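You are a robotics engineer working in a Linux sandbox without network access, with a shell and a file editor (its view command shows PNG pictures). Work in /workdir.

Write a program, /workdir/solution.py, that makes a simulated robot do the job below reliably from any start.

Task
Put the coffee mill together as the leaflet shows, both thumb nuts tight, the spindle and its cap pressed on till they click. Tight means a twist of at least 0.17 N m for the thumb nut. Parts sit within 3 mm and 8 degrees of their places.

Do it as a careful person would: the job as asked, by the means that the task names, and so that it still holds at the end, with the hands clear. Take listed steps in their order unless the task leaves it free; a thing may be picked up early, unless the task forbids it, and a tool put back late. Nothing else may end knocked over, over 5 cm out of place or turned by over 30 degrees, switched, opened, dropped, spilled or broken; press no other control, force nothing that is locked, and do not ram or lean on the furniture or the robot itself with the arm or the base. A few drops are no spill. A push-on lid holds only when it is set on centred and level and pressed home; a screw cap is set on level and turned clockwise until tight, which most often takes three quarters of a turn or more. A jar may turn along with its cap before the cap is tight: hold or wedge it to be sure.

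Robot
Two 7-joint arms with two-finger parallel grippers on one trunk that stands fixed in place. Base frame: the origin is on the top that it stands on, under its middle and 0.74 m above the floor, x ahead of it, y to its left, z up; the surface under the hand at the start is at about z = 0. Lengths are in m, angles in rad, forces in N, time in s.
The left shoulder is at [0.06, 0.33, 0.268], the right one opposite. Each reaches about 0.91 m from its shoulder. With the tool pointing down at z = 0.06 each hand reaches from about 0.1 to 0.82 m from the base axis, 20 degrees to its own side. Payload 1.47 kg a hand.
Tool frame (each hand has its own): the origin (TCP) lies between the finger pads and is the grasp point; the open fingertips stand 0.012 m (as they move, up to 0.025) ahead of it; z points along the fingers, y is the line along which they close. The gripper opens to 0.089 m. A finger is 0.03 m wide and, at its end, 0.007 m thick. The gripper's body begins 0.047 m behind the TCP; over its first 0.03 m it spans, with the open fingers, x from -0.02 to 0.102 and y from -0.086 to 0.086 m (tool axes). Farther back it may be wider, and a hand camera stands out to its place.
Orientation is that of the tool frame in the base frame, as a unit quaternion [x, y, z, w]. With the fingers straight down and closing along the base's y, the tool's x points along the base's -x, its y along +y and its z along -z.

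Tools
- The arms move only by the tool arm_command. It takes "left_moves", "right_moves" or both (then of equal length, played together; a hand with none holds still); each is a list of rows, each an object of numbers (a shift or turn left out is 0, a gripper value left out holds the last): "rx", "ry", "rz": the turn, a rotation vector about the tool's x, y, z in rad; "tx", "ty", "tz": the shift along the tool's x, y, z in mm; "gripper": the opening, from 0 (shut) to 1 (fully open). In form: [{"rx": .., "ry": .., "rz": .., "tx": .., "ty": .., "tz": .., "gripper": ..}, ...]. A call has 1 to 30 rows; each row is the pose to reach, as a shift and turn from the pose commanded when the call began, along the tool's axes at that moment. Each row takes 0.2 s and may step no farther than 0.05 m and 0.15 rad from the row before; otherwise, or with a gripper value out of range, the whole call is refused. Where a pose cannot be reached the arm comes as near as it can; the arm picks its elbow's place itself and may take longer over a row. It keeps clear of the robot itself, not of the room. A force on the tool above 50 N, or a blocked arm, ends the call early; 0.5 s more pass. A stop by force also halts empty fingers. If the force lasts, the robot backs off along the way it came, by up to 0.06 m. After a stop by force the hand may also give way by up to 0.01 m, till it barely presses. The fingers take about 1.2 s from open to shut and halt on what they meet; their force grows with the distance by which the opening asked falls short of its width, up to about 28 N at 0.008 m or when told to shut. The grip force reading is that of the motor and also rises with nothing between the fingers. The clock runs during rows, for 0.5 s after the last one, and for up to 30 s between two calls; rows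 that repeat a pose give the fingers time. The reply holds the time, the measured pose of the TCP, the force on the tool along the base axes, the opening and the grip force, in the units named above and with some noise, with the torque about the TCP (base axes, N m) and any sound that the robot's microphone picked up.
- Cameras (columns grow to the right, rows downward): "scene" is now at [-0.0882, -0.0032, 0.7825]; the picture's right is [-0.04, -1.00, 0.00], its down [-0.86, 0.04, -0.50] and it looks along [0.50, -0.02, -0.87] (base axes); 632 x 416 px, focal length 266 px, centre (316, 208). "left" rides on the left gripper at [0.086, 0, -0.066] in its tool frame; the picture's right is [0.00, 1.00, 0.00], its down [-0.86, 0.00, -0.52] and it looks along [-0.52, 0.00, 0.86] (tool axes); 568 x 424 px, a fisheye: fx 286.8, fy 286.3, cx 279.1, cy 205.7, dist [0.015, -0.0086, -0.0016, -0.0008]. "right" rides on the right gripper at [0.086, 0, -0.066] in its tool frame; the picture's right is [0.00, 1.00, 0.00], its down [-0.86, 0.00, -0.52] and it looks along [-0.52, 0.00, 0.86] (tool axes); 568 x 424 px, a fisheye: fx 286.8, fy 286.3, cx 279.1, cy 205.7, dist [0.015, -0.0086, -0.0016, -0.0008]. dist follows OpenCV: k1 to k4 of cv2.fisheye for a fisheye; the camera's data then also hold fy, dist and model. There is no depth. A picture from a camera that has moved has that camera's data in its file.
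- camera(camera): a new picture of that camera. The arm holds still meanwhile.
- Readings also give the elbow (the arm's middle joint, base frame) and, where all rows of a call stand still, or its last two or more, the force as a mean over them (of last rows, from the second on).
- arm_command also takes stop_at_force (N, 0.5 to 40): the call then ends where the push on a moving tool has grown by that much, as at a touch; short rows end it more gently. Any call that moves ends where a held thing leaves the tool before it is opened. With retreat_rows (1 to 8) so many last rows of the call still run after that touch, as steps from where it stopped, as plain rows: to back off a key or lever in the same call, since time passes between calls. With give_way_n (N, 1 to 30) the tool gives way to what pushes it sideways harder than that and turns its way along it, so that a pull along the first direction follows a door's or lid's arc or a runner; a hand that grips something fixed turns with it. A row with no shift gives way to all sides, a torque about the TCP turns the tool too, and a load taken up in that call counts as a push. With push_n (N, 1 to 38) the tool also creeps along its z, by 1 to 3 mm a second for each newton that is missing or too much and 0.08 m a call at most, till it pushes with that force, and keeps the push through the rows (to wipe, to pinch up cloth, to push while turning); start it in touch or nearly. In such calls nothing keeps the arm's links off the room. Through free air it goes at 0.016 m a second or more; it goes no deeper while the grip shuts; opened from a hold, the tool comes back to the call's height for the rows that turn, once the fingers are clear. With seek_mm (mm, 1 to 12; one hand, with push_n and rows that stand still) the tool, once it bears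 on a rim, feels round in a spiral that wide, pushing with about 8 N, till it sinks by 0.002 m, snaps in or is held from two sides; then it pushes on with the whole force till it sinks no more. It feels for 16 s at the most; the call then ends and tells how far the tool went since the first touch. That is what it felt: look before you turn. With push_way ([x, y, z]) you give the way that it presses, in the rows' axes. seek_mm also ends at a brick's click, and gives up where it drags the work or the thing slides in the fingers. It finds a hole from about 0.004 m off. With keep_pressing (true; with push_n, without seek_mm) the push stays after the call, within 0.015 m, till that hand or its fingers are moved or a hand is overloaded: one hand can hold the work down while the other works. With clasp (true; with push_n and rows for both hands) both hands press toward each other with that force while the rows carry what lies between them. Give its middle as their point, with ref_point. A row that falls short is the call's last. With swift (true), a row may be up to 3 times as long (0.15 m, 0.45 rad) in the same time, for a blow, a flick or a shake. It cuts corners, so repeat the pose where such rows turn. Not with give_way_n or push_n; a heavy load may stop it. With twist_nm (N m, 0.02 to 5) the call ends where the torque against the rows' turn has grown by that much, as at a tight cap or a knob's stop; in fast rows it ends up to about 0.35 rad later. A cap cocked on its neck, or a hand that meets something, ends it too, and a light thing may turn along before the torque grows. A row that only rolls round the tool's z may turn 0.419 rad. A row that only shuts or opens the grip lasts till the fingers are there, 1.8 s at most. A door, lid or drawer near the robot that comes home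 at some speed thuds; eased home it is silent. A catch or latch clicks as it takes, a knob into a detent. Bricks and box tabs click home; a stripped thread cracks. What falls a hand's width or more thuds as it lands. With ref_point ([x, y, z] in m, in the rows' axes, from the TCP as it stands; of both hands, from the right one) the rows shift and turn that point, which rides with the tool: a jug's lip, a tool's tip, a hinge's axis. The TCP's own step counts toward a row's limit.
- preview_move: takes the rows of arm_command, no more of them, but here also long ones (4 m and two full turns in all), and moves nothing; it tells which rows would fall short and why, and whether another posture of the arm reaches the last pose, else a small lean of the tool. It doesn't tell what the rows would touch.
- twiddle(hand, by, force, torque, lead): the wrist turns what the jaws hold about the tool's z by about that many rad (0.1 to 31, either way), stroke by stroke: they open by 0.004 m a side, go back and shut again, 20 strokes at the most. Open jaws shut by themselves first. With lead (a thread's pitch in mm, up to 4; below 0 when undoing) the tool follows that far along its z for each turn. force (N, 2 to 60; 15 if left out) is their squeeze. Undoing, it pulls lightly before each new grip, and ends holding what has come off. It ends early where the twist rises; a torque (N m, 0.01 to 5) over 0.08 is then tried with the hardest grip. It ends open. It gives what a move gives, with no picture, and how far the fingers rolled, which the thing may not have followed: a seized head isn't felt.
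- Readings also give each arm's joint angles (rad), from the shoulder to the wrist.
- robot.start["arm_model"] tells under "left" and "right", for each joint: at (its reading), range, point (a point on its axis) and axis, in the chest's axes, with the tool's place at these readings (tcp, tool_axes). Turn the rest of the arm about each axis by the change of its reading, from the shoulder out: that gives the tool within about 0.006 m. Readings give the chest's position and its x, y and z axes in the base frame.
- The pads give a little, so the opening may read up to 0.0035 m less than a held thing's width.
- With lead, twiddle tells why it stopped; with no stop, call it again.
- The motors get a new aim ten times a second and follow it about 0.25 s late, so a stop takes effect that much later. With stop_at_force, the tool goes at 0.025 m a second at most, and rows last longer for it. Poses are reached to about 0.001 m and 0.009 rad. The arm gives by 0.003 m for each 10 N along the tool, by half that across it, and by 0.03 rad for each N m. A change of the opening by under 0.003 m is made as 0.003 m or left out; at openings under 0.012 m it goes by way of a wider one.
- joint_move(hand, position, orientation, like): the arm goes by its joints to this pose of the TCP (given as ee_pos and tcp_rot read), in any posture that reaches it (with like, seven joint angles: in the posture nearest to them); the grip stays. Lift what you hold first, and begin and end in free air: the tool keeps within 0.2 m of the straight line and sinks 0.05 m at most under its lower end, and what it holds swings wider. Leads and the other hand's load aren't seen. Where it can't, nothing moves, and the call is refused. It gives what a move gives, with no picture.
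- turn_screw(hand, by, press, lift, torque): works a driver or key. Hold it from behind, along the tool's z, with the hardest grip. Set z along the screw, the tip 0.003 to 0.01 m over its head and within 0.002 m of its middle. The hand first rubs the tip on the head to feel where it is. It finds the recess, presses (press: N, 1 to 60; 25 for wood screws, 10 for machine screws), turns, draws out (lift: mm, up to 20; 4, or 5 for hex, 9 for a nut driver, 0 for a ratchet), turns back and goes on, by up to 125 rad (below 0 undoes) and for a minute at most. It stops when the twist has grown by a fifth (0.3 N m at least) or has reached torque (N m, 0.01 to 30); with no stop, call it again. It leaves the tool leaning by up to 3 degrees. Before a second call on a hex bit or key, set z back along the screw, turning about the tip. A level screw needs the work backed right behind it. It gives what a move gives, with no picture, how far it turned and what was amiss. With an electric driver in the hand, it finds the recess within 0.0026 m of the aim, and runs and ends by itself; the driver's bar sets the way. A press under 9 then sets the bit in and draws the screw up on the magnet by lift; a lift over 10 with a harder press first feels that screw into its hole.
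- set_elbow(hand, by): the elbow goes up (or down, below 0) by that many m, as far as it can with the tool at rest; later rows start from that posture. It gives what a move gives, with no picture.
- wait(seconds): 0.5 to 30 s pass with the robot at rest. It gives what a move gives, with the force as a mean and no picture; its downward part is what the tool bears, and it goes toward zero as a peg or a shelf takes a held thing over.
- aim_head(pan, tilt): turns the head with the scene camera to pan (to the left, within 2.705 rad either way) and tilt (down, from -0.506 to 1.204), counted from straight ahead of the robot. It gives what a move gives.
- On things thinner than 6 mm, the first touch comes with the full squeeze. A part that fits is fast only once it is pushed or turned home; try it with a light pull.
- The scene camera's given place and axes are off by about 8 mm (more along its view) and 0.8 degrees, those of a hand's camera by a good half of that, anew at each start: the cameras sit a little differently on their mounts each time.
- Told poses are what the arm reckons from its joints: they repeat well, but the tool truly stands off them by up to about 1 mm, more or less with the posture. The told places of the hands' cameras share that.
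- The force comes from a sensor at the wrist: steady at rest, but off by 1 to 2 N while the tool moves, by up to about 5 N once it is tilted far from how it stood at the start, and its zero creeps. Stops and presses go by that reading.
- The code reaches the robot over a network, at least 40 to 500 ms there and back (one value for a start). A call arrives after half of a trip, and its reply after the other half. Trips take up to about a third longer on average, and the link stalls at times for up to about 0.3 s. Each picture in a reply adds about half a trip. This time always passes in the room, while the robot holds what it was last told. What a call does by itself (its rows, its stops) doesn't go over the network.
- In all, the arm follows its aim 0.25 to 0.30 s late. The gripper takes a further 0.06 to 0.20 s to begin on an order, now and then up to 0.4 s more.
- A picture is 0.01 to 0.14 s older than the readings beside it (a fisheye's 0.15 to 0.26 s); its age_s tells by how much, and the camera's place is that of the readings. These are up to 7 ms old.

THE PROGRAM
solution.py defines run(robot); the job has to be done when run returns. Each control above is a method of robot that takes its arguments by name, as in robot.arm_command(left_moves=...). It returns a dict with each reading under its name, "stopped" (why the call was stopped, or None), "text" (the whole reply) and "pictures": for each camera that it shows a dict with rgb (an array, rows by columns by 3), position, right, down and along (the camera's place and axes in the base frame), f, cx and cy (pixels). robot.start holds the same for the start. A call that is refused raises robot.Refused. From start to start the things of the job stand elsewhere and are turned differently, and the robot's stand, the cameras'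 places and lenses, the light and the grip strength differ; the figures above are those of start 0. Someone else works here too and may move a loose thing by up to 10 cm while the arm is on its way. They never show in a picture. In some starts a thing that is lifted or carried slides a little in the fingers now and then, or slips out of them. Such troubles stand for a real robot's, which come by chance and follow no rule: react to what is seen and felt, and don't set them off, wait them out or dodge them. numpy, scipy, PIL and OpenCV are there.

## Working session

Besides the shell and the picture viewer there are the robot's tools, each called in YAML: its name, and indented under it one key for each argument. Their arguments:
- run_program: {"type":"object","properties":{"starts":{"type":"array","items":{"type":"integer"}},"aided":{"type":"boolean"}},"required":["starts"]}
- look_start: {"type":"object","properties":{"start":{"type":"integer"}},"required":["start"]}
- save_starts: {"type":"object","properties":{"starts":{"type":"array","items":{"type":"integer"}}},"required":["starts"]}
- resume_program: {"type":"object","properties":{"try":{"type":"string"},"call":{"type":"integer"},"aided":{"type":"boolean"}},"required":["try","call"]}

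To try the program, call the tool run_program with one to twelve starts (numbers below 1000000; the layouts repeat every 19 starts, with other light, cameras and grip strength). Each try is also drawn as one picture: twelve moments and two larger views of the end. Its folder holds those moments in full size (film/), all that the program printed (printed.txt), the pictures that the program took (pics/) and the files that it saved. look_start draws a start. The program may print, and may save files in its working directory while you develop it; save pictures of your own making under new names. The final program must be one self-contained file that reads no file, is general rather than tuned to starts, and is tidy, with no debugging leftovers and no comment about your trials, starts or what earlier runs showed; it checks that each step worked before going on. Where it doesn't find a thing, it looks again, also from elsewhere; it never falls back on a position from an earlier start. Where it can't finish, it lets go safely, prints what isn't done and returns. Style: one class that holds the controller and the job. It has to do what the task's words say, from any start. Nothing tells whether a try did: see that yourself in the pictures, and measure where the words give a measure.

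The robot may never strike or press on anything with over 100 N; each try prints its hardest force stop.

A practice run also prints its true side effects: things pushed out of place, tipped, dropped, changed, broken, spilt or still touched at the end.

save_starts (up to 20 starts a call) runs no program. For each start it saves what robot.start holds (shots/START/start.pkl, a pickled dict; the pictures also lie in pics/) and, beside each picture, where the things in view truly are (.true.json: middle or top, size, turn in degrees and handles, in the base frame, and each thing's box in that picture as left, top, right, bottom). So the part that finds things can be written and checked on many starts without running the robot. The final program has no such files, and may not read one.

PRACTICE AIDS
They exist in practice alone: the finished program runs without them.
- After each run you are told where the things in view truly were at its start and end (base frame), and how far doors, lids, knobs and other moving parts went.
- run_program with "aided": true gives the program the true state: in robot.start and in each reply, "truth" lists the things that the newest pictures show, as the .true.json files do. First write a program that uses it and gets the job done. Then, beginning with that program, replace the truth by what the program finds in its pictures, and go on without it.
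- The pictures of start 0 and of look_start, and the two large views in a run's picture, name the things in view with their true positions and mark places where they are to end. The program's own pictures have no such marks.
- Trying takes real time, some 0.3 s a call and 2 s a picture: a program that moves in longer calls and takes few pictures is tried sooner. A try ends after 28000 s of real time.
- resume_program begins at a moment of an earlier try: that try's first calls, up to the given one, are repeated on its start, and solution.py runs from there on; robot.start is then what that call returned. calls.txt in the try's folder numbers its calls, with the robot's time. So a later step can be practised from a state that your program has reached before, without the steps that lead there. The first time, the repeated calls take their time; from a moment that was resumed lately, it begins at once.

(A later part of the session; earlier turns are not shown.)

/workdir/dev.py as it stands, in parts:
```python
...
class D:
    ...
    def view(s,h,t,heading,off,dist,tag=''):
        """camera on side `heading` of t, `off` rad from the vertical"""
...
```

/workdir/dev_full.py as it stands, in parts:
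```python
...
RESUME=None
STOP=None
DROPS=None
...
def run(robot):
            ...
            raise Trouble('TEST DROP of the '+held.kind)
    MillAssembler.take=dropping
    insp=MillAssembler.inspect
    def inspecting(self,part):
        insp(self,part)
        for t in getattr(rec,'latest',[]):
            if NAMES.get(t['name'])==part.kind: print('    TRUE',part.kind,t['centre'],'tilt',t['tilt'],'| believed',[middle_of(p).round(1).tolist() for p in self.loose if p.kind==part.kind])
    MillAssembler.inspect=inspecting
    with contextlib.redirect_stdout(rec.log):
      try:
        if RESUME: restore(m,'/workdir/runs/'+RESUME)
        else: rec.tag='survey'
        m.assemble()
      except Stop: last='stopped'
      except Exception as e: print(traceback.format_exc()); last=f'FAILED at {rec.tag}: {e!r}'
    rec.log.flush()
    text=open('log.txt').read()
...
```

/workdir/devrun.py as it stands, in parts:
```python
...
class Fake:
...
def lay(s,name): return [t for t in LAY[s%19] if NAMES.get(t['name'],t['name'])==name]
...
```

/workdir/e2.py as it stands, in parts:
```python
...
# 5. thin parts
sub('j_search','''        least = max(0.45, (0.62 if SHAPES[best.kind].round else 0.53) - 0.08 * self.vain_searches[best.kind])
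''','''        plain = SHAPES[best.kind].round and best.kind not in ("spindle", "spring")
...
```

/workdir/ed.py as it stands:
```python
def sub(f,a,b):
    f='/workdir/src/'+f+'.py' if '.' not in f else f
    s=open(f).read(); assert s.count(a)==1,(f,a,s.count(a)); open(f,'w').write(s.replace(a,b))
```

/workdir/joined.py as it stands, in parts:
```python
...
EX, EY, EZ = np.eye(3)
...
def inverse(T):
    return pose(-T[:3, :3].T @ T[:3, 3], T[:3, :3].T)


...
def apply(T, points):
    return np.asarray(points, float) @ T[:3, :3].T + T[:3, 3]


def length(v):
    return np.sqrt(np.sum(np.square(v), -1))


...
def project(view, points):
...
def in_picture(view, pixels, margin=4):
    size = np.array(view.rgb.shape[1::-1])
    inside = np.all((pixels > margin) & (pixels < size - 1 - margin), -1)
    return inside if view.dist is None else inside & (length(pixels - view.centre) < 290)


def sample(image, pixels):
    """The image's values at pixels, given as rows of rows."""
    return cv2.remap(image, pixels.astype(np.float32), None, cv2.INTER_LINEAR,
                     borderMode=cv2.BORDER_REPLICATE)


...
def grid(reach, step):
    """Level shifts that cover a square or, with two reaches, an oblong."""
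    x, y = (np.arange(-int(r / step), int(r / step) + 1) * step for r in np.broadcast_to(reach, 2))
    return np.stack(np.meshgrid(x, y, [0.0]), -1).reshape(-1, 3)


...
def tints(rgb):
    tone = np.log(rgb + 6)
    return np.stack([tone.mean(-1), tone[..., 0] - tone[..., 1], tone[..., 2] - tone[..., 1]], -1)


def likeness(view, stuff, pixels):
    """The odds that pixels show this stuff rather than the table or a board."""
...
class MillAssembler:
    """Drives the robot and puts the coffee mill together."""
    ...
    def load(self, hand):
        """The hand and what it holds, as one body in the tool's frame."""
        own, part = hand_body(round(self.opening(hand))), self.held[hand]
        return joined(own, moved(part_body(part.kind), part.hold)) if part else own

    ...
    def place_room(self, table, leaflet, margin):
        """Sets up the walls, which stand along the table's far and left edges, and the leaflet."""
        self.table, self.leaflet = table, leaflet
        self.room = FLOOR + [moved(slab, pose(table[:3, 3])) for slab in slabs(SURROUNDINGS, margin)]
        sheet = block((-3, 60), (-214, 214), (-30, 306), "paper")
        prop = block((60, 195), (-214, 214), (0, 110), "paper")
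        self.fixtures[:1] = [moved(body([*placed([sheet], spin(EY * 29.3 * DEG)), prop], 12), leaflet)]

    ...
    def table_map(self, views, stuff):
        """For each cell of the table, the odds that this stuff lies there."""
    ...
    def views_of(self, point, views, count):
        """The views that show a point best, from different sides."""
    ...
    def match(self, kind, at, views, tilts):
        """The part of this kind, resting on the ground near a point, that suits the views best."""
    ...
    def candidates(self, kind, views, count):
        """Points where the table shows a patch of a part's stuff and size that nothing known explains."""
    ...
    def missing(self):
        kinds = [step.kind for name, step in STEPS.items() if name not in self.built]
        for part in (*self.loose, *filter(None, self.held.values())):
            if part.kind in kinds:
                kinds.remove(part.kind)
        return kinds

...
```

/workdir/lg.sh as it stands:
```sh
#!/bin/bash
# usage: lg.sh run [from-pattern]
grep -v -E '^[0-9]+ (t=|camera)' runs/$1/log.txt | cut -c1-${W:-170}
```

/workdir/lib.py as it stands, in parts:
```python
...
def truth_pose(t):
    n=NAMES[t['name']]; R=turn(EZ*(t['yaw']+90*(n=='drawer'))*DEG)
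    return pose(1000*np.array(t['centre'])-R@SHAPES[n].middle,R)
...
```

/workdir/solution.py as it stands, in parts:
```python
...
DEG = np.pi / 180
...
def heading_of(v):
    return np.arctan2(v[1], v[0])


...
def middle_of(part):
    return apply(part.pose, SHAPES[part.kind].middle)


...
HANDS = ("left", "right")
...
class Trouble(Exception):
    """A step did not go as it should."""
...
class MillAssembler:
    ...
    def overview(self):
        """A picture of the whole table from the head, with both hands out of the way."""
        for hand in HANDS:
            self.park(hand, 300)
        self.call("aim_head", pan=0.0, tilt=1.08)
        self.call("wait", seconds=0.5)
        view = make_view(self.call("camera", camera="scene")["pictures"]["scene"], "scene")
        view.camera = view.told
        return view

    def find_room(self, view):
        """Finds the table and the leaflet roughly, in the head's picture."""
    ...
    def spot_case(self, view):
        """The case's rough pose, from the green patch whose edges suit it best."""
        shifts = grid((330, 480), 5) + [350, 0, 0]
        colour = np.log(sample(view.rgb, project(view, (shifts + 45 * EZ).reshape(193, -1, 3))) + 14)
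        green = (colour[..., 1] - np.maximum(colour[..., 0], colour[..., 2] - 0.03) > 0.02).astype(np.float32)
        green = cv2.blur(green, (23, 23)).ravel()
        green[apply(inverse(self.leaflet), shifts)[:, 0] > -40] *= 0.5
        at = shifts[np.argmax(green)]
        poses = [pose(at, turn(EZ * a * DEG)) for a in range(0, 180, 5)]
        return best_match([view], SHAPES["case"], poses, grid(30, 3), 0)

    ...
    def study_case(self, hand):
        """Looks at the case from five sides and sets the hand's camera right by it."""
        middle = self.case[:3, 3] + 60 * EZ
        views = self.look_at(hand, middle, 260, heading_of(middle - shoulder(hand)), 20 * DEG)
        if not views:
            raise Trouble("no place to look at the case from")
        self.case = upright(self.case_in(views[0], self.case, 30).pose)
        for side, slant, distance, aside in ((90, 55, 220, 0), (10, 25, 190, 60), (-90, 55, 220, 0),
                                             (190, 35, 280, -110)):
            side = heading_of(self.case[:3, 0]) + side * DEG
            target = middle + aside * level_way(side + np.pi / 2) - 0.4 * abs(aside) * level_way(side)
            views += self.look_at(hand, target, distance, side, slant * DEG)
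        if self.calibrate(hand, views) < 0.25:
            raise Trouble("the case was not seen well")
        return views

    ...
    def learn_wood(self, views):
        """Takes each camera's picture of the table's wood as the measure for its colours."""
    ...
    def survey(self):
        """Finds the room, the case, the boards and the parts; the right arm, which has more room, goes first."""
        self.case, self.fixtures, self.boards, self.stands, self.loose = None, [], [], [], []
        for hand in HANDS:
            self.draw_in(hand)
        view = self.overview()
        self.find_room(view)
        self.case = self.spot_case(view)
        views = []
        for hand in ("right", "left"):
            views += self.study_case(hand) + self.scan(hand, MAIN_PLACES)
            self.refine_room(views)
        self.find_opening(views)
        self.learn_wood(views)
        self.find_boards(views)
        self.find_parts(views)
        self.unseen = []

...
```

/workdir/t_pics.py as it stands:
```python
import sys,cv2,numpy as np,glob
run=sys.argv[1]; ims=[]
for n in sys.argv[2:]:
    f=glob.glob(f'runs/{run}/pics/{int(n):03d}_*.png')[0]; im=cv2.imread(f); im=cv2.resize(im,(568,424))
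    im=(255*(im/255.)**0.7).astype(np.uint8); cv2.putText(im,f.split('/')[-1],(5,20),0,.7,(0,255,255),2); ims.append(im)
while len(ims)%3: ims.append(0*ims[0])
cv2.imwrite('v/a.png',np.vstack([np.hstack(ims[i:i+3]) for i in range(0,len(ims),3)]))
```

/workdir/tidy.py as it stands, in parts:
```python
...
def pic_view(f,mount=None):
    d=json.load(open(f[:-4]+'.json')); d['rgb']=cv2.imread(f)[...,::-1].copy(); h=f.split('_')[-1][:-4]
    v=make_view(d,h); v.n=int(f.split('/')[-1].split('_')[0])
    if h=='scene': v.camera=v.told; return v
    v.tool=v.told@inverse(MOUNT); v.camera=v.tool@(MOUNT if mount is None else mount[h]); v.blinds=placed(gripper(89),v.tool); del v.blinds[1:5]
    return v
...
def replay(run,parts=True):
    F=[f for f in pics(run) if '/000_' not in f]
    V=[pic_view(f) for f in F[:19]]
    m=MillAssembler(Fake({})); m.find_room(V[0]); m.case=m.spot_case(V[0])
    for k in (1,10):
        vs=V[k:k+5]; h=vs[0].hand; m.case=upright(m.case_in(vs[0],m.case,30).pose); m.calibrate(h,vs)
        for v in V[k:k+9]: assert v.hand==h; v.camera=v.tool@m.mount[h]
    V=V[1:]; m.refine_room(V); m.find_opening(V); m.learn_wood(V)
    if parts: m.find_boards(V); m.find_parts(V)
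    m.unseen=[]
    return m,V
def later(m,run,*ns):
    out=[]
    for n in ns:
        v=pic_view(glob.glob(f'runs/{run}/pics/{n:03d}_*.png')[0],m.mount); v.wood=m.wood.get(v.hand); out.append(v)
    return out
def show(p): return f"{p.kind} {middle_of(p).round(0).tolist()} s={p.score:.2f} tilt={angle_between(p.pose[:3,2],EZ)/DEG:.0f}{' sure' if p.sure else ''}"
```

```bash
cd /workdir && cat > t_82.py <<'EOF'
from tidy import *
m,V=replay('033_start82')
print([show(p) for p in m.loose]); print(m.missing())
print([v.n for v in V])
at=np.array([437,477,12.])
seen=m.views_of(at,V,4); print([(v.n,project(v,at).round()) for v in seen])
print('cands',[c.round() for c in m.candidates('ring',V,4)])
print(show(m.match('ring',at,V,(0,))))
ims=[]
for v in V:
    p=project(v,at)
    if in_picture(v,p,30):
        x,y=p.round().astype(int); c=v.rgb[max(y-45,0):y+45,max(x-45,0):x+45]; c=cv2.resize(np.uint8(c),(270,270)); cv2.putText(c,str(v.n),(5,20),0,.7,(255,255,0),2); ims.append(c[...,::-1])
cv2.imwrite('v/b.png',np.hstack(ims))
pickle.dump(({k:v for k,v in vars(m).items() if k not in('robot',)},V),open('m82.pkl','wb'))
EOF
time python t_82.py
```

```text
  room table [6.2  2.43 0.11] [326.6   55.74]
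  room leaflet [-6.34  0.97 -0.52] [528.48  87.82]
  opening -0.07 6.3 12.05
  opening -0.37 6.1 12.19
  known [('drawer', 0.81, 6), ('nut', 0.75, 52)] missing ['grip']
['spindle [460.0, 216.0, 63.0] s=0.63 tilt=0 sure', 'washer [310.0, 301.0, 18.0] s=1.07 tilt=0 sure', 'bridge [461.0, -149.0, 19.0] s=1.15 tilt=0 sure', 'collar [189.0, -99.0, 9.0] s=1.09 tilt=0 sure', 'nut [406.0, 109.0, 7.0] s=1.05 tilt=0 sure', 'ring [437.0, 477.0, 12.0] s=0.95 tilt=0 sure', 'cone [212.0, 263.0, 12.0] s=0.93 tilt=0 sure', 'crank [242.0, -212.0, 12.0] s=0.92 tilt=0 sure', 'hopper [189.0, 457.0, 25.0] s=0.91 tilt=0 sure', 'cap [377.0, -156.0, 16.0] s=0.82 tilt=0 sure', 'drawer [228.0, 185.0, 23.0] s=0.81 tilt=6', 'spring [363.0, 293.0, 19.0] s=0.78 tilt=0 sure', 'nut [483.0, -325.0, 12.0] s=0.75 tilt=52']
['grip']
[13, 17, 20, 24, 28, 32, 36, 40, 44, 49, 53, 59, 65, 69, 74, 78, 82, 86]
[(86, array([199.,  62.])), (82, array([324., 118.])), (78, array([455., 296.]))]
cands [array([127., 412.,  14.]), array([-61., 232.,  14.]), array([334., -76.,  14.]), array([679., 331.,  14.])]
ring [437.0, 477.0, 12.0] s=0.95 tilt=0 sure
real	0m25.133s
user	0m25.630s
sys	0m1.421s
```

```bash
cd /workdir && ls runs/033_start82/pics/*.png | sed 's/.*\///' | sort -n | head -70 | tr '\n' ' '; grep -n "camera" runs/033_start82/calls.txt | sed -n 18,48p | cut -c1-120
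```

```text
000_left.png 000_right.png 000_scene.png 008_scene.png 013_right.png 017_right.png 020_right.png 024_right.png 028_right.png 032_right.png 036_right.png 040_right.png 044_right.png 049_left.png 053_left.png 059_left.png 065_left.png 069_left.png 074_left.png 078_left.png 082_left.png 086_left.png 090_left.png 093_left.png 097_left.png 105_right.png 110_right.png 117_right.png 141_left.png 146_left.png 150_left.png 158_left.png 165_left.png 170_left.png 176_left.png 189_left.png 192_left.png 196_left.png 199_left.png 202_left.png 207_right.png 210_right.png 213_right.png 217_right.png 221_left.png 224_left.png 228_left.png 231_left.png 234_left.png 238_right.png 241_right.png 245_right.png 248_right.png 251_right.png 257_left.png 260_left.png 263_left.png 266_left.png 271_right.png 274_right.png 277_right.png 281_right.png 285_left.png 288_left.png 291_left.png 294_left.png 298_left.png 302_right.png 305_right.png 308_right.png 65:65 122.9 s camera
68:68 128.6 s camera
71:71 162.5 s camera
74:74 166.5 s camera
77:77 171.3 s camera
83:83 197.5 s camera
88:88 204.2 s camera
94:94 212.5 s camera
114:114 258.2 s camera
119:119 264.6 s camera
123:123 270.2 s camera
130:130 282.8 s camera
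136:136 303.1 s camera
141:141 309.3 s camera
146:146 316.1 s camera
158:158 339.6 s camera
161:161 343.8 s camera
164:164 351.7 s camera
167:167 360.1 s camera
170:170 365.8 s camera
174:174 375.0 s camera
177:177 383.0 s camera
180:180 391.3 s camera
183:183 397.0 s camera
187:187 407.1 s camera
190:190 413.4 s camera
193:193 417.8 s camera
196:196 421.9 s camera
199:199 429.2 s camera
203:203 435.0 s camera
206:206 439.5 s camera
```

View /workdir/v/b.png

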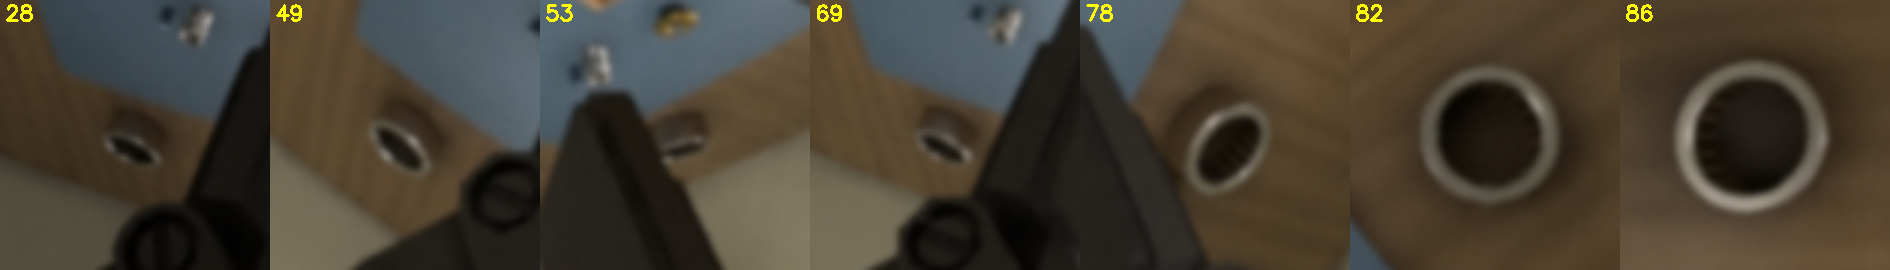

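```bash
cd /workdir && cat > t_82b.py <<'EOF'
from tidy import *
st,V=pickle.load(open('m82.pkl','rb')); m=MillAssembler(Fake({})); vars(m).update(st)
m.loose=[p for p in m.loose if p.kind not in('ring','cone','spindle','drawer')]
at=np.array([437,477,12.])
W=later(m,'033_start82',189,192,196,199,202,207,210,213,217)
X=later(m,'033_start82',221,224,228,231,234,238,241,245,248,251)
ims=[]
for name,vs in (('survey',V),('main',W),('all',W+X)):
    print(name,[c.round() for c in m.candidates('ring',vs,6)], show(m.match('ring',at,vs,(0,))))
    o=np.maximum(m.table_map(vs,'steel'),m.table_map(vs,'dark')); ims.append(np.uint8(255*o))
cv2.imwrite('v/b.png',cv2.resize(np.hstack(ims),None,fx=2.5,fy=2.5))
print(m.wood)
EOF
time python t_82b.py; python t_pics.py 033_start82 189 192 196 199 202 82
```

```text
survey [array([439., 480.,  14.]), array([211., 264.,  14.]), array([127., 412.,  14.]), array([-61., 232.,  14.]), array([334., -76.,  14.]), array([679., 331.,  14.])] ring [437.0, 477.0, 12.0] s=0.95 tilt=0 sure
main [array([675., 339.,  14.]), array([ 562., -301.,   14.]), array([443., 476.,  14.]), array([ -22., -128.,   14.]), array([499., 299.,  14.]), array([499., 183.,  14.])] ring [437.0, 477.0, 12.0] s=0.96 tilt=0 sure
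all [array([443., 476.,  14.]), array([ -62., -440.,   14.]), array([ 682., -369.,   14.]), array([-29., 272.,  14.]), array([-61., 400.,  14.]), array([683., 339.,  14.])] ring [437.0, 477.0, 12.0] s=0.96 tilt=0 sure
{'left': array([ 4.57,  0.21, -0.31], dtype=float32), 'right': array([ 4.41,  0.22, -0.32], dtype=float32)}
real	0m5.258s
user	0m4.628s
sys	0m0.788s
```

View /workdir/v/b.png

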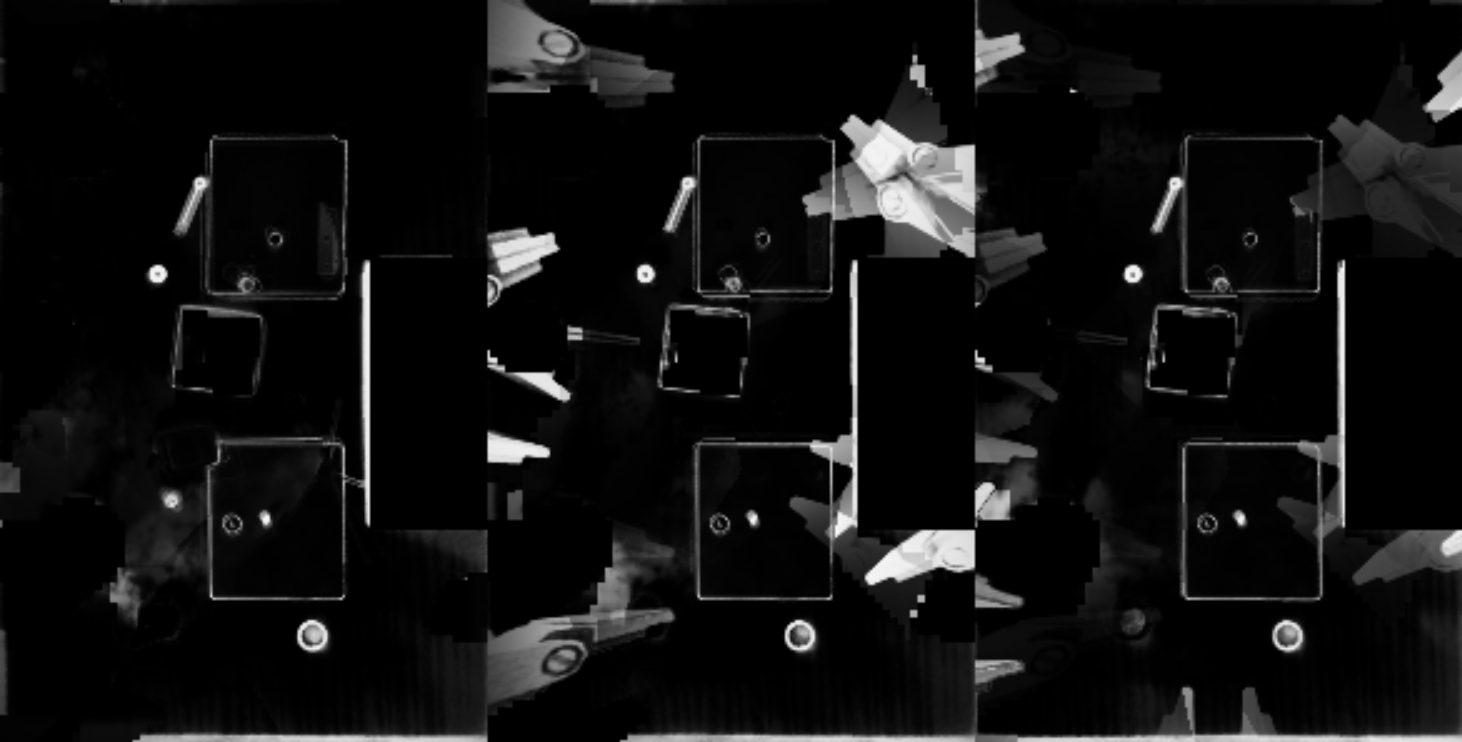

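```bash
cd /workdir && cat > t_spot2.py <<'EOF'
from tidy import *
D=pickle.load(open('spot.pkl','rb'))
def wood_of(m,views):
    spots = apply(m.table, grid((300, 450), 25))
    pixels = [(view, project(view, spots)) for view in views]
    seen = np.concatenate([tints(sample(v.rgb, p[None]))[0, in_picture(v, p, 40)] for v, p in pixels])
    return np.median(seen[(seen[:, 1] > 0.03) & (seen[:, 2] < -0.06)], 0)
for s,f,table,leaflet in D:
    v=pic_view(f); m=MillAssembler(Fake({})); m.place_room(table,leaflet,50)
    true=1000*np.array(lay(s,'case')[0]['centre'])[:2]
    shifts = grid((330, 480), 5) + [350, 0, 0]
    px=project(v, (shifts + 45 * EZ).reshape(193, -1, 3))
    colour = np.log(sample(v.rgb, px) + 14)
    old = (colour[..., 1] - np.maximum(colour[..., 0], colour[..., 2] - 0.03) > 0.02).astype(np.float32)
    v.wood=wood_of(m,[v]); new=likeness(v,'green',px)
    row=[]
    for g in (old,new):
        g=cv2.blur(np.float32(g),(23,23)).ravel(); g[apply(inverse(m.leaflet), shifts)[:, 0] > -40] *= 0.5
        d=length(shifts[:,:2]-true); k=np.argmax(np.where(d>110,g,0))
        row+=[round(float(g[d<30].max()),2),round(float(g[k]),2),shifts[k,:2].tolist(),round(d[np.argmax(g)])]
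    print(s,v.wood.round(2),*row)
EOF
time python t_spot2.py
```

```text
19 [ 4.16  0.27 -0.4 ] 0.93 0.31 [465.0, -270.0] 17 0.82 0.27 [485.0, -265.0] 18
22 [ 4.58  0.16 -0.27] 0.97 0.34 [55.0, 475.0] 31 0.8 0.26 [230.0, 20.0] 27
24 [ 4.31  0.21 -0.35] 0.92 0.29 [460.0, -270.0] 23 0.81 0.26 [465.0, -265.0] 14
25 [ 4.4   0.25 -0.36] 0.87 0.3 [400.0, -145.0] 18 0.78 0.2 [405.0, -145.0] 18
26 [ 4.75  0.26 -0.36] 0.87 0.26 [450.0, -155.0] 23 0.74 0.22 [215.0, 35.0] 19
27 [ 4.56  0.15 -0.27] 0.93 0.62 [75.0, 480.0] 10 0.76 0.25 [405.0, -135.0] 10
31 [ 4.52  0.26 -0.35] 0.86 0.29 [370.0, -80.0] 27 0.82 0.27 [115.0, 135.0] 21
32 [ 4.62  0.21 -0.34] 0.96 0.35 [480.0, -245.0] 21 0.85 0.3 [485.0, -235.0] 26
33 [ 4.49  0.25 -0.34] 0.85 0.33 [495.0, -200.0] 10 0.78 0.32 [505.0, -190.0] 14
35 [ 4.59  0.21 -0.32] 0.96 0.26 [130.0, -10.0] 24 0.8 0.24 [130.0, -10.0] 13
38 [ 4.41  0.24 -0.37] 0.92 0.34 [470.0, -250.0] 5 0.78 0.29 [480.0, -220.0] 6
39 [ 4.66  0.27 -0.37] 0.87 0.35 [420.0, -90.0] 16 0.81 0.31 [430.0, -85.0] 8
21 [ 4.61  0.22 -0.32] 0.93 0.29 [485.0, -245.0] 10 0.76 0.24 [485.0, -240.0] 6
23 [ 4.64  0.21 -0.31] 0.94 0.34 [145.0, -55.0] 33 0.83 0.32 [145.0, -55.0] 33
28 [ 4.57  0.16 -0.23] 0.97 0.36 [680.0, -75.0] 2 0.8 0.25 [375.0, -85.0] 2
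29 [ 4.53  0.26 -0.36] 0.89 0.3 [490.0, -90.0] 19 0.79 0.27 [490.0, -70.0] 19
20 [ 4.4   0.23 -0.29] 0.95 0.3 [155.0, 85.0] 27 0.83 0.28 [155.0, 90.0] 27
30 [ 4.37  0.22 -0.28] 0.95 0.34 [155.0, -95.0] 34 0.81 0.32 [155.0, -95.0] 34
34 [ 4.59  0.24 -0.36] 0.89 0.35 [375.0, -195.0] 6 0.8 0.28 [380.0, -185.0] 9
36 [ 4.58  0.23 -0.29] 0.93 0.33 [490.0, -120.0] 9 0.8 0.27 [490.0, -120.0] 19
37 [ 4.36  0.2  -0.37] 0.95 0.34 [465.0, -145.0] 7 0.83 0.25 [470.0, -135.0] 12
40 [ 4.76  0.24 -0.34] 0.89 0.28 [500.0, -245.0] 5 0.78 0.24 [505.0, -240.0] 5
41 [ 4.39  0.22 -0.31] 0.96 0.33 [470.0, -195.0] 20 0.79 0.28 [485.0, -165.0] 20
42 [ 4.2   0.22 -0.27] 0.94 0.23 [150.0, -35.0] 21 0.83 0.22 [150.0, -35.0] 8
43 [ 4.55  0.25 -0.35] 0.86 0.3 [465.0, -280.0] 29 0.81 0.28 [470.0, -275.0] 29
44 [ 4.47  0.26 -0.38] 0.91 0.29 [390.0, -135.0] 26 0.78 0.25 [175.0, 45.0] 30
45 [ 4.61  0.28 -0.36] 0.75 0.3 [470.0, -140.0] 17 0.76 0.25 [485.0, -135.0] 7
46 [ 4.62  0.26 -0.34] 0.83 0.28 [385.0, -145.0] 6 0.76 0.26 [395.0, -130.0] 6
47 [ 4.9   0.28 -0.33] 0.91 0.28 [370.0, -85.0] 3 0.85 0.26 [375.0, -75.0] 3
48 [ 4.62  0.21 -0.3 ] 0.93 0.32 [480.0, -110.0] 23 0.83 0.25 [480.0, -95.0] 23
49 [ 4.27  0.34 -0.38] 0.8 0.26 [395.0, -280.0] 28 0.81 0.26 [150.0, -115.0] 26
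50 [ 4.53  0.25 -0.37] 0.89 0.34 [380.0, -105.0] 18 0.8 0.28 [390.0, -100.0] 7
51 [ 4.65  0.31 -0.38] 0.81 0.28 [485.0, -225.0] 18 0.82 0.3 [490.0, -220.0] 18
52 [ 4.4   0.25 -0.33] 0.83 0.29 [465.0, -195.0] 9 0.76 0.25 [465.0, -185.0] 9
53 [ 4.62  0.22 -0.3 ] 0.87 0.32 [355.0, -185.0] 19 0.79 0.28 [360.0, -180.0] 19
55 [ 4.55  0.25 -0.34] 0.91 0.3 [475.0, -150.0] 24 0.77 0.28 [480.0, -135.0] 28
56 [ 4.57  0.28 -0.34] 0.91 0.28 [465.0, -130.0] 13 0.83 0.26 [475.0, -105.0] 17
58 [ 4.7   0.22 -0.3 ] 0.95 0.34 [430.0, -90.0] 16 0.82 0.32 [440.0, -90.0] 21
59 [ 4.7   0.26 -0.39] 0.84 0.3 [475.0, -235.0] 15 0.78 0.23 [185.0, -55.0] 15
65 [ 4.38  0.31 -0.35] 0.72 0.26 [370.0, -140.0] 15 0.67 0.27 [380.0, -135.0] 10
69 [ 4.57  0.22 -0.31] 0.96 0.33 [410.0, -75.0] 15 0.83 0.27 [255.0, 205.0] 28
70 [ 4.54  0.17 -0.22] 0.92 0.29 [500.0, -245.0] 19 0.83 0.28 [500.0, -250.0] 19
101 [ 4.51  0.27 -0.34] 0.88 0.3 [400.0, -140.0] 29 0.8 0.26 [175.0, 45.0] 29
102 [ 4.21  0.23 -0.35] 0.88 0.31 [465.0, -140.0] 2 0.73 0.25 [470.0, -105.0] 2
103 [ 4.6   0.15 -0.28] 0.95 0.91 [50.0, 480.0] 9 0.76 0.28 [395.0, -120.0] 5
104 [ 4.4   0.23 -0.31] 0.89 0.38 [145.0, 135.0] 34 0.76 0.35 [145.0, 135.0] 34
105 [ 4.39  0.19 -0.25] 0.94 0.35 [230.0, 90.0] 37 0.82 0.33 [230.0, 90.0] 37
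106 [ 4.46  0.25 -0.34] 0.92 0.29 [420.0, -295.0] 16 0.81 0.29 [425.0, -270.0] 17
107 [ 4.61  0.28 -0.33] 0.86 0.27 [380.0, -95.0] 11 0.83 0.26 [385.0, -75.0] 5
108 [ 4.47  0.29 -0.37] 0.83 0.3 [485.0, -230.0] 23 0.82 0.29 [490.0, -220.0] 23
109 [ 4.53  0.24 -0.4 ] 0.86 0.33 [480.0, -205.0] 13 0.79 0.3 [485.0, -195.0] 13
110 [ 4.4   0.23 -0.32] 0.84 0.27 [360.0, -185.0] 13 0.78 0.24 [360.0, -180.0] 13
111 [ 4.57  0.25 -0.37] 0.91 0.29 [445.0, -185.0] 14 0.83 0.27 [350.0, 20.0] 11
112 [ 3.93  0.24 -0.4 ] 0.94 0.36 [290.0, 130.0] 35 0.77 0.3 [300.0, 135.0] 32
113 [ 4.59  0.22 -0.3 ] 0.93 0.29 [485.0, -145.0] 18 0.83 0.25 [420.0, 15.0] 17
114 [ 4.49  0.24 -0.3 ] 0.91 0.3 [175.0, -15.0] 21 0.79 0.28 [175.0, -15.0] 27
71 [ 4.65  0.25 -0.35] 0.83 0.33 [475.0, -195.0] 3 0.78 0.3 [490.0, -185.0] 3
72 [ 4.71  0.2  -0.32] 0.92 0.36 [360.0, -200.0] 20 0.75 0.28 [365.0, -185.0] 20
73 [ 4.5   0.29 -0.38] 0.87 0.27 [435.0, -195.0] 3 0.83 0.23 [450.0, -190.0] 3
74 [ 4.44  0.2  -0.26] 0.97 0.31 [500.0, -145.0] 10 0.79 0.29 [500.0, -130.0] 15
75 [ 4.51  0.21 -0.35] 0.96 1.0 [20.0, -460.0] 571 0.75 0.25 [340.0, -75.0] 27
76 [ 4.3   0.27 -0.36] 0.86 0.34 [485.0, -240.0] 5 0.79 0.32 [500.0, -205.0] 9
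77 [ 4.6   0.26 -0.36] 0.95 0.34 [430.0, -90.0] 16 0.82 0.31 [440.0, -85.0] 16
78 [ 4.19  0.17 -0.26] 0.94 0.29 [495.0, -235.0] 7 0.75 0.25 [495.0, -230.0] 9
79 [ 4.43  0.19 -0.32] 0.99 0.32 [465.0, -175.0] 19 0.82 0.23 [470.0, -150.0] 19
80 [ 4.6   0.23 -0.35] 0.92 0.31 [365.0, -245.0] 8 0.84 0.23 [435.0, -235.0] 12
81 [ 4.27  0.2  -0.28] 0.93 0.31 [495.0, -300.0] 10 0.81 0.28 [500.0, -265.0] 10
82 [ 4.38  0.2  -0.33] 0.97 0.27 [405.0, -145.0] 13 0.79 0.21 [485.0, -145.0] 18
real	0m15.348s
user	0m8.051s
sys	0m1.150s
```

```bash
cd /workdir && cat > e5.py <<'EOF'
from ed import sub
sub('h_find','''        colour = np.log(sample(view.rgb, project(view, (shifts + 45 * EZ).reshape(193, -1, 3))) + 14)
        green = (colour[..., 1] - np.maximum(colour[..., 0], colour[..., 2] - 0.03) > 0.02).astype(np.float32)
        green = cv2.blur(green, (23, 23)).ravel()
        green[apply(inverse(self.leaflet), shifts)[:, 0] > -40] *= 0.5
        at = shifts[np.argmax(green)]
''','''        green = likeness(view, "green", project(view, (shifts + 45 * EZ).reshape(193, -1, 3)))
        green = cv2.blur(green, (23, 23)).ravel()
        green[apply(inverse(self.leaflet), shifts)[:, 0] > -40] *= 0.5
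        for _, tried in self.doubts:
            green[length(shifts - tried) < 100] *= 0.6
        at = shifts[np.argmax(green)]
''')
sub('h_find','''        """The case's rough pose, from the green patch whose edges suit it best."""''','''        """The case's rough pose, from the greenest patch that has not already been looked at in vain."""''')
sub('h_find','''            raise Trouble("the case was not seen well")''','''            self.doubts.append(("case", self.case[:3, 3]))
            raise Trouble("the case was not seen well")''')
sub('i_parts','''        for hand in HANDS:
            pixels = [(view, project(view, spots)) for view in views if view.hand == hand]''','''        for hand in {view.hand for view in views}:
            pixels = [(view, project(view, spots)) for view in views if view.hand == hand]''')
sub('j_search','''        self.find_room(view)
''','''        self.find_room(view)
        self.learn_wood([view])
''')
sub('tidy.py','''m.find_room(V[0]); m.case''','''m.find_room(V[0]); m.learn_wood(V[:1]); m.case''')
EOF
python e5.py; cat > t_spot3.py <<'EOF'
from tidy import *
D=pickle.load(open('spot.pkl','rb')); out=[]
for s,f,table,leaflet in D:
    v=pic_view(f); m=MillAssembler(Fake({})); m.place_room(table,leaflet,50); m.learn_wood([v])
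    T=m.spot_case(v); t=lay(s,'case')[0]; U=truth_pose(t)
    out.append((s,round(length((T-U)[:2,3])),round((heading_of(T[:3,0])-heading_of(U[:3,0]))/DEG+45)%90-45))
print(out)
EOF
time python t_spot3.py
python - <<'EOF'
s=open('/workdir/dev_full.py').read().replace("STOP=None","STOP='drawer'")
s=s.replace("    with contextlib.redirect_stdout(rec.log):","""    adm=MillAssembler.admit
    def admitting(self,parts,least):
        print('  admit',least,[(p.kind,middle_of(p).round().tolist(),round(float(p.score),2)) for p in sorted(parts,key=lambda p:-p.score) if p.score>0.45]); adm(self,parts,least)
        print('  loose',[(p.kind,middle_of(p).round().tolist(),round(float(p.score),2),bool(p.sure)) for p in self.loose])
    MillAssembler.admit=admitting
    with contextlib.redirect_stdout(rec.log):""")
open('/workdir/solution.py','w').write(s)
EOF
```

```text
[(19, 21, 0), (22, 12, 2), (24, 11, -1), (25, 4, -2), (26, 11, -2), (27, 19, 0), (31, 23, 0), (32, 9, -1), (33, 15, -2), (35, 11, 3), (38, 6, 0), (39, 7, 0), (21, 6, -1), (23, 21, -2), (28, 7, -2), (29, 24, 0), (20, 12, 0), (30, 22, -2), (34, 10, -1), (36, 2, 0), (37, 8, -1), (40, 14, -1), (41, 4, 2), (42, 9, 3), (43, 11, -1), (44, 14, -2), (45, 8, -2), (46, 3, 0), (47, 11, -2), (48, 3, 0), (49, 9, -2), (50, 7, 0), (51, 16, -1), (52, 8, -2), (53, 13, -1), (55, 11, 0), (56, 10, -1), (58, 5, 0), (59, 4, -1), (65, 4, 0), (69, 28, 0), (70, 16, -1), (101, 10, -2), (102, 8, -2), (103, 9, 0), (104, 25, -2), (105, 16, 0), (106, 6, -2), (107, 6, 0), (108, 9, -1), (109, 15, -2), (110, 4, -1), (111, 24, -2), (112, 28, 0), (113, 25, -1), (114, 13, 0), (71, 8, -2), (72, 11, -1), (73, 12, 3), (74, 11, 0), (75, 25, -1), (76, 14, 0), (77, 9, 0), (78, 9, -1), (79, 15, 2), (80, 9, -2), (81, 14, -1), (82, 2, -2)]
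real	3m47.684s
user	2m15.508s
sys	0m30.312s
```

run_program:
  starts: [82,75]
  aided: true

```text
start 82: the program ran to its end; ended at 129 s after 68 calls; force stops 0; side effects: none; picture: runs/034_start82/film.png
truly, at the start (base frame, m): coffee mill case middle [0.283, 0.023, 0.072], turned -83.0 degrees; grounds box middle [0.228, 0.184, 0.023], turned -104.0 degrees; cone burr middle [0.212, 0.262, 0.012], turned 163.0 degrees; ring burr middle [0.437, 0.477, 0.012], turned 177.0 degrees; burr spring middle [0.363, 0.292, 0.019], turned -169.0 degrees; thrust washer middle [0.31, 0.3, 0.018], turned -90.0 degrees; copper hopper middle [0.189, 0.456, 0.025], turned 170.0 degrees; bridge bar middle [0.46, -0.15, 0.02], turned -90.0 degrees; grind collar middle [0.189, -0.1, 0.009], turned 91.0 degrees; crank arm middle [0.242, -0.213, 0.013], turned 112.0 degrees; crank grip middle [0.33, -0.085, 0.026], turned 20.0 degrees; mill spindle middle [0.46, 0.215, 0.063], turned -90.0 degrees; thumb nut middle [0.481, -0.327, 0.011], turned -154.0 degrees; thumb nut middle [0.406, 0.108, 0.007], turned -5.0 degrees; spindle cap middle [0.376, -0.157, 0.016], turned 103.0 degrees; blue burr board middle [0.38, 0.295, 0.017], turned -90.0 degrees
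truly, at the end (base frame, m): coffee mill case middle [0.283, 0.023, 0.072], turned -83.0 degrees; grounds box middle [0.228, 0.184, 0.023], turned -104.0 degrees; cone burr middle [0.212, 0.262, 0.012], turned 163.0 degrees; ring burr middle [0.437, 0.477, 0.012], turned 177.0 degrees; burr spring middle [0.363, 0.292, 0.019], turned -169.0 degrees; thrust washer middle [0.31, 0.3, 0.018], turned -90.0 degrees; copper hopper middle [0.189, 0.456, 0.025], turned 170.0 degrees; bridge bar middle [0.46, -0.15, 0.02], turned -90.0 degrees; grind collar middle [0.189, -0.1, 0.009], turned 91.0 degrees; crank arm middle [0.242, -0.213, 0.013], turned 112.0 degrees; crank grip middle [0.33, -0.085, 0.026], turned 20.0 degrees; mill spindle middle [0.46, 0.215, 0.063], turned -90.0 degrees; thumb nut middle [0.481, -0.327, 0.011], turned -154.0 degrees; thumb nut middle [0.406, 0.108, 0.007], turned -5.0 degrees; spindle cap middle [0.376, -0.157, 0.016], turned 103.0 degrees; blue burr board middle [0.38, 0.295, 0.017], turned -90.0 degrees
stopped todo ['drawer'] cpu 34 troubles 0 pokes 0 pops 0 thuds 0

start 75: the program ran to its end; ended at 124 s after 70 calls; force stops 0; side effects: none; picture: runs/034_start75/film.png
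truly, at the start (base frame, m): coffee mill case middle [0.31, 0.032, 0.072], turned 176.0 degrees; grounds box middle [0.16, 0.165, 0.019], turned -76.0 degrees; cone burr middle [0.438, 0.374, 0.02], turned 47.0 degrees; ring burr middle [0.582, 0.324, 0.012], turned 132.0 degrees; burr spring middle [0.348, 0.318, 0.019], turned -19.0 degrees; thrust washer middle [0.31, 0.3, 0.018], turned -90.0 degrees; copper hopper middle [0.552, 0.467, 0.025], turned 47.0 degrees; bridge bar middle [0.451, -0.143, 0.02], turned -89.0 degrees; grind collar middle [0.176, -0.343, 0.009], turned 147.0 degrees; crank arm middle [0.333, -0.14, 0.021], turned -93.0 degrees; crank grip middle [0.138, -0.224, 0.018], turned 137.0 degrees; mill spindle middle [0.46, 0.215, 0.063], turned -90.0 degrees; thumb nut middle [0.406, -0.357, 0.007], turned 91.0 degrees; thumb nut middle [0.549, -0.358, 0.007], turned 144.0 degrees; spindle cap middle [0.374, -0.15, 0.016], turned 84.0 degrees; blue burr board middle [0.38, 0.295, 0.017], turned -90.0 degrees
truly, at the end (base frame, m): coffee mill case middle [0.31, 0.032, 0.072], turned 176.0 degrees; grounds box middle [0.16, 0.165, 0.019], turned -76.0 degrees; cone burr middle [0.438, 0.374, 0.02], turned 47.0 degrees; ring burr middle [0.582, 0.324, 0.012], turned 132.0 degrees; burr spring middle [0.348, 0.318, 0.019], turned -19.0 degrees; thrust washer middle [0.31, 0.3, 0.018], turned -90.0 degrees; copper hopper middle [0.552, 0.467, 0.025], turned 47.0 degrees; bridge bar middle [0.451, -0.143, 0.02], turned -89.0 degrees; grind collar middle [0.176, -0.343, 0.009], turned 147.0 degrees; crank arm middle [0.333, -0.14, 0.021], turned -93.0 degrees; crank grip middle [0.138, -0.224, 0.018], turned 137.0 degrees; mill spindle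 middle [0.46, 0.215, 0.063], turned -90.0 degrees; thumb nut middle [0.406, -0.357, 0.007], turned 91.0 degrees; thumb nut middle [0.549, -0.358, 0.007], turned 144.0 degrees; spindle cap middle [0.374, -0.15, 0.016], turned 84.0 degrees; blue burr board middle [0.38, 0.295, 0.017], turned -90.0 degrees
stopped todo ['drawer'] cpu 37 troubles 0 pokes 0 pops 0 thuds 0
```

```bash
cd /workdir; W=1500 ./lg.sh 034_start82; ls runs/034_start82/pics/*.png | sed 's/.*\///' | tr '\n' ' '; python - <<'EOF'
import cv2,numpy as np,glob
A=sorted(glob.glob('runs/033_start82/pics/*.png'),key=lambda f:int(f.split('/')[-1].split('_')[0]))[:22];B=sorted(glob.glob('runs/034_start82/pics/*.png'))
print([int(np.abs(cv2.imread(a).astype(int)-cv2.imread(b)).mean()*10) for a,b in zip(A,B) if a[-8:]==b[-8:]])
EOF
```

```text
  room table [ 4.68 -7.86  0.08] [325.54  45.27]
  room leaflet [-5.43  4.38 -1.21] [527.78  90.8 ]
  room table [-0.45 -0.7  -0.  ] [325.09  44.57]
  room leaflet [-0.68 -1.1   0.68] [527.09  89.7 ]
  opening -0.06 6.3 11.92
  opening -0.41 6.1 12.05
  admit 0.78 [('collar', [189.0, -99.0, 9.0], 1.08), ('nut', [405.0, 108.0, 7.0], 1.04), ('hopper', [188.0, 456.0, 25.0], 0.95), ('ring', [436.0, 476.0, 12.0], 0.95), ('crank', [242.0, -212.0, 12.0], 0.91), ('cone', [211.0, 262.0, 12.0], 0.89), ('cap', [376.0, -156.0, 16.0], 0.82), ('drawer', [228.0, 184.0, 23.0], 0.81), ('spring', [363.0, 292.0, 19.0], 0.73), ('grip', [438.0, 470.0, 18.0], 0.65), ('cone', [186.0, -97.0, 12.0], 0.59), ('cone', [446.0, 475.0, 12.0], 0.58), ('collar', [440.0, 475.0, 9.0], 0.53), ('spring', [211.0, 260.0, 11.0], 0.52), ('cap', [486.0, -328.0, 9.0], 0.5)]
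  loose [('spindle', [460.0, 215.0, 63.0], 0.63, True), ('washer', [310.0, 300.0, 18.0], 1.08, True), ('bridge', [460.0, -150.0, 19.0], 1.15, True), ('collar', [189.0, -99.0, 9.0], 1.08, True), ('nut', [405.0, 108.0, 7.0], 1.04, True), ('hopper', [188.0, 456.0, 25.0], 0.95, True), ('ring', [436.0, 476.0, 12.0], 0.95, True), ('crank', [242.0, -212.0, 12.0], 0.91, True), ('cone', [211.0, 262.0, 12.0], 0.89, True), ('cap', [376.0, -156.0, 16.0], 0.82, True), ('drawer', [228.0, 184.0, 23.0], 0.81, False)]
  admit 0.5 [('collar', [189.0, -99.0, 9.0], 1.08), ('nut', [405.0, 108.0, 7.0], 1.04), ('hopper', [188.0, 456.0, 25.0], 0.95), ('ring', [436.0, 476.0, 12.0], 0.95), ('crank', [242.0, -212.0, 12.0], 0.91), ('cone', [211.0, 262.0, 12.0], 0.89), ('cap', [376.0, -156.0, 16.0], 0.82), ('drawer', [228.0, 184.0, 23.0], 0.81), ('nut', [482.0, -326.0, 11.0], 0.75), ('spring', [363.0, 292.0, 19.0], 0.73), ('spring', [363.0, 292.0, 19.0], 0.73), ('grip', [438.0, 470.0, 18.0], 0.65), ('cone', [186.0, -97.0, 12.0], 0.59), ('spring', [364.0, 296.0, 20.0], 0.58), ('cone', [446.0, 475.0, 12.0], 0.58), ('collar', [440.0, 475.0, 9.0], 0.53), ('spring', [211.0, 260.0, 11.0], 0.52), ('cap', [486.0, -328.0, 9.0], 0.5)]
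  loose [('spindle', [460.0, 215.0, 63.0], 0.63, True), ('washer', [310.0, 300.0, 18.0], 1.08, True), ('bridge', [460.0, -150.0, 19.0], 1.15, True), ('collar', [189.0, -99.0, 9.0], 1.08, True), ('nut', [405.0, 108.0, 7.0], 1.04, True), ('hopper', [188.0, 456.0, 25.0], 0.95, True), ('ring', [436.0, 476.0, 12.0], 0.95, True), ('crank', [242.0, -212.0, 12.0], 0.91, True), ('cone', [211.0, 262.0, 12.0], 0.89, True), ('cap', [376.0, -156.0, 16.0], 0.82, True), ('drawer', [228.0, 184.0, 23.0], 0.81, False), ('nut', [482.0, -326.0, 11.0], 0.75, False), ('spring', [363.0, 292.0, 19.0], 0.73, True)]
  known [('drawer', 0.81, 6), ('nut', 0.75, 51)] missing ['grip']
--- checkpoint drawer after call 68 t 128.1
000_left.png 000_right.png 000_scene.png 008_scene.png 013_right.png 017_right.png 023_right.png 027_right.png 030_right.png 034_right.png 038_right.png 042_right.png 046_right.png 051_left.png 055_left.png 061_left.png 065_left.png 068_left.png 073_left.png 077_left.png 081_left.png 085_left.png [43, 41, 223, 52, 93, 89, 25, 29, 19, 110, 48, 26, 52, 22, 22, 123, 46, 23, 28]
```

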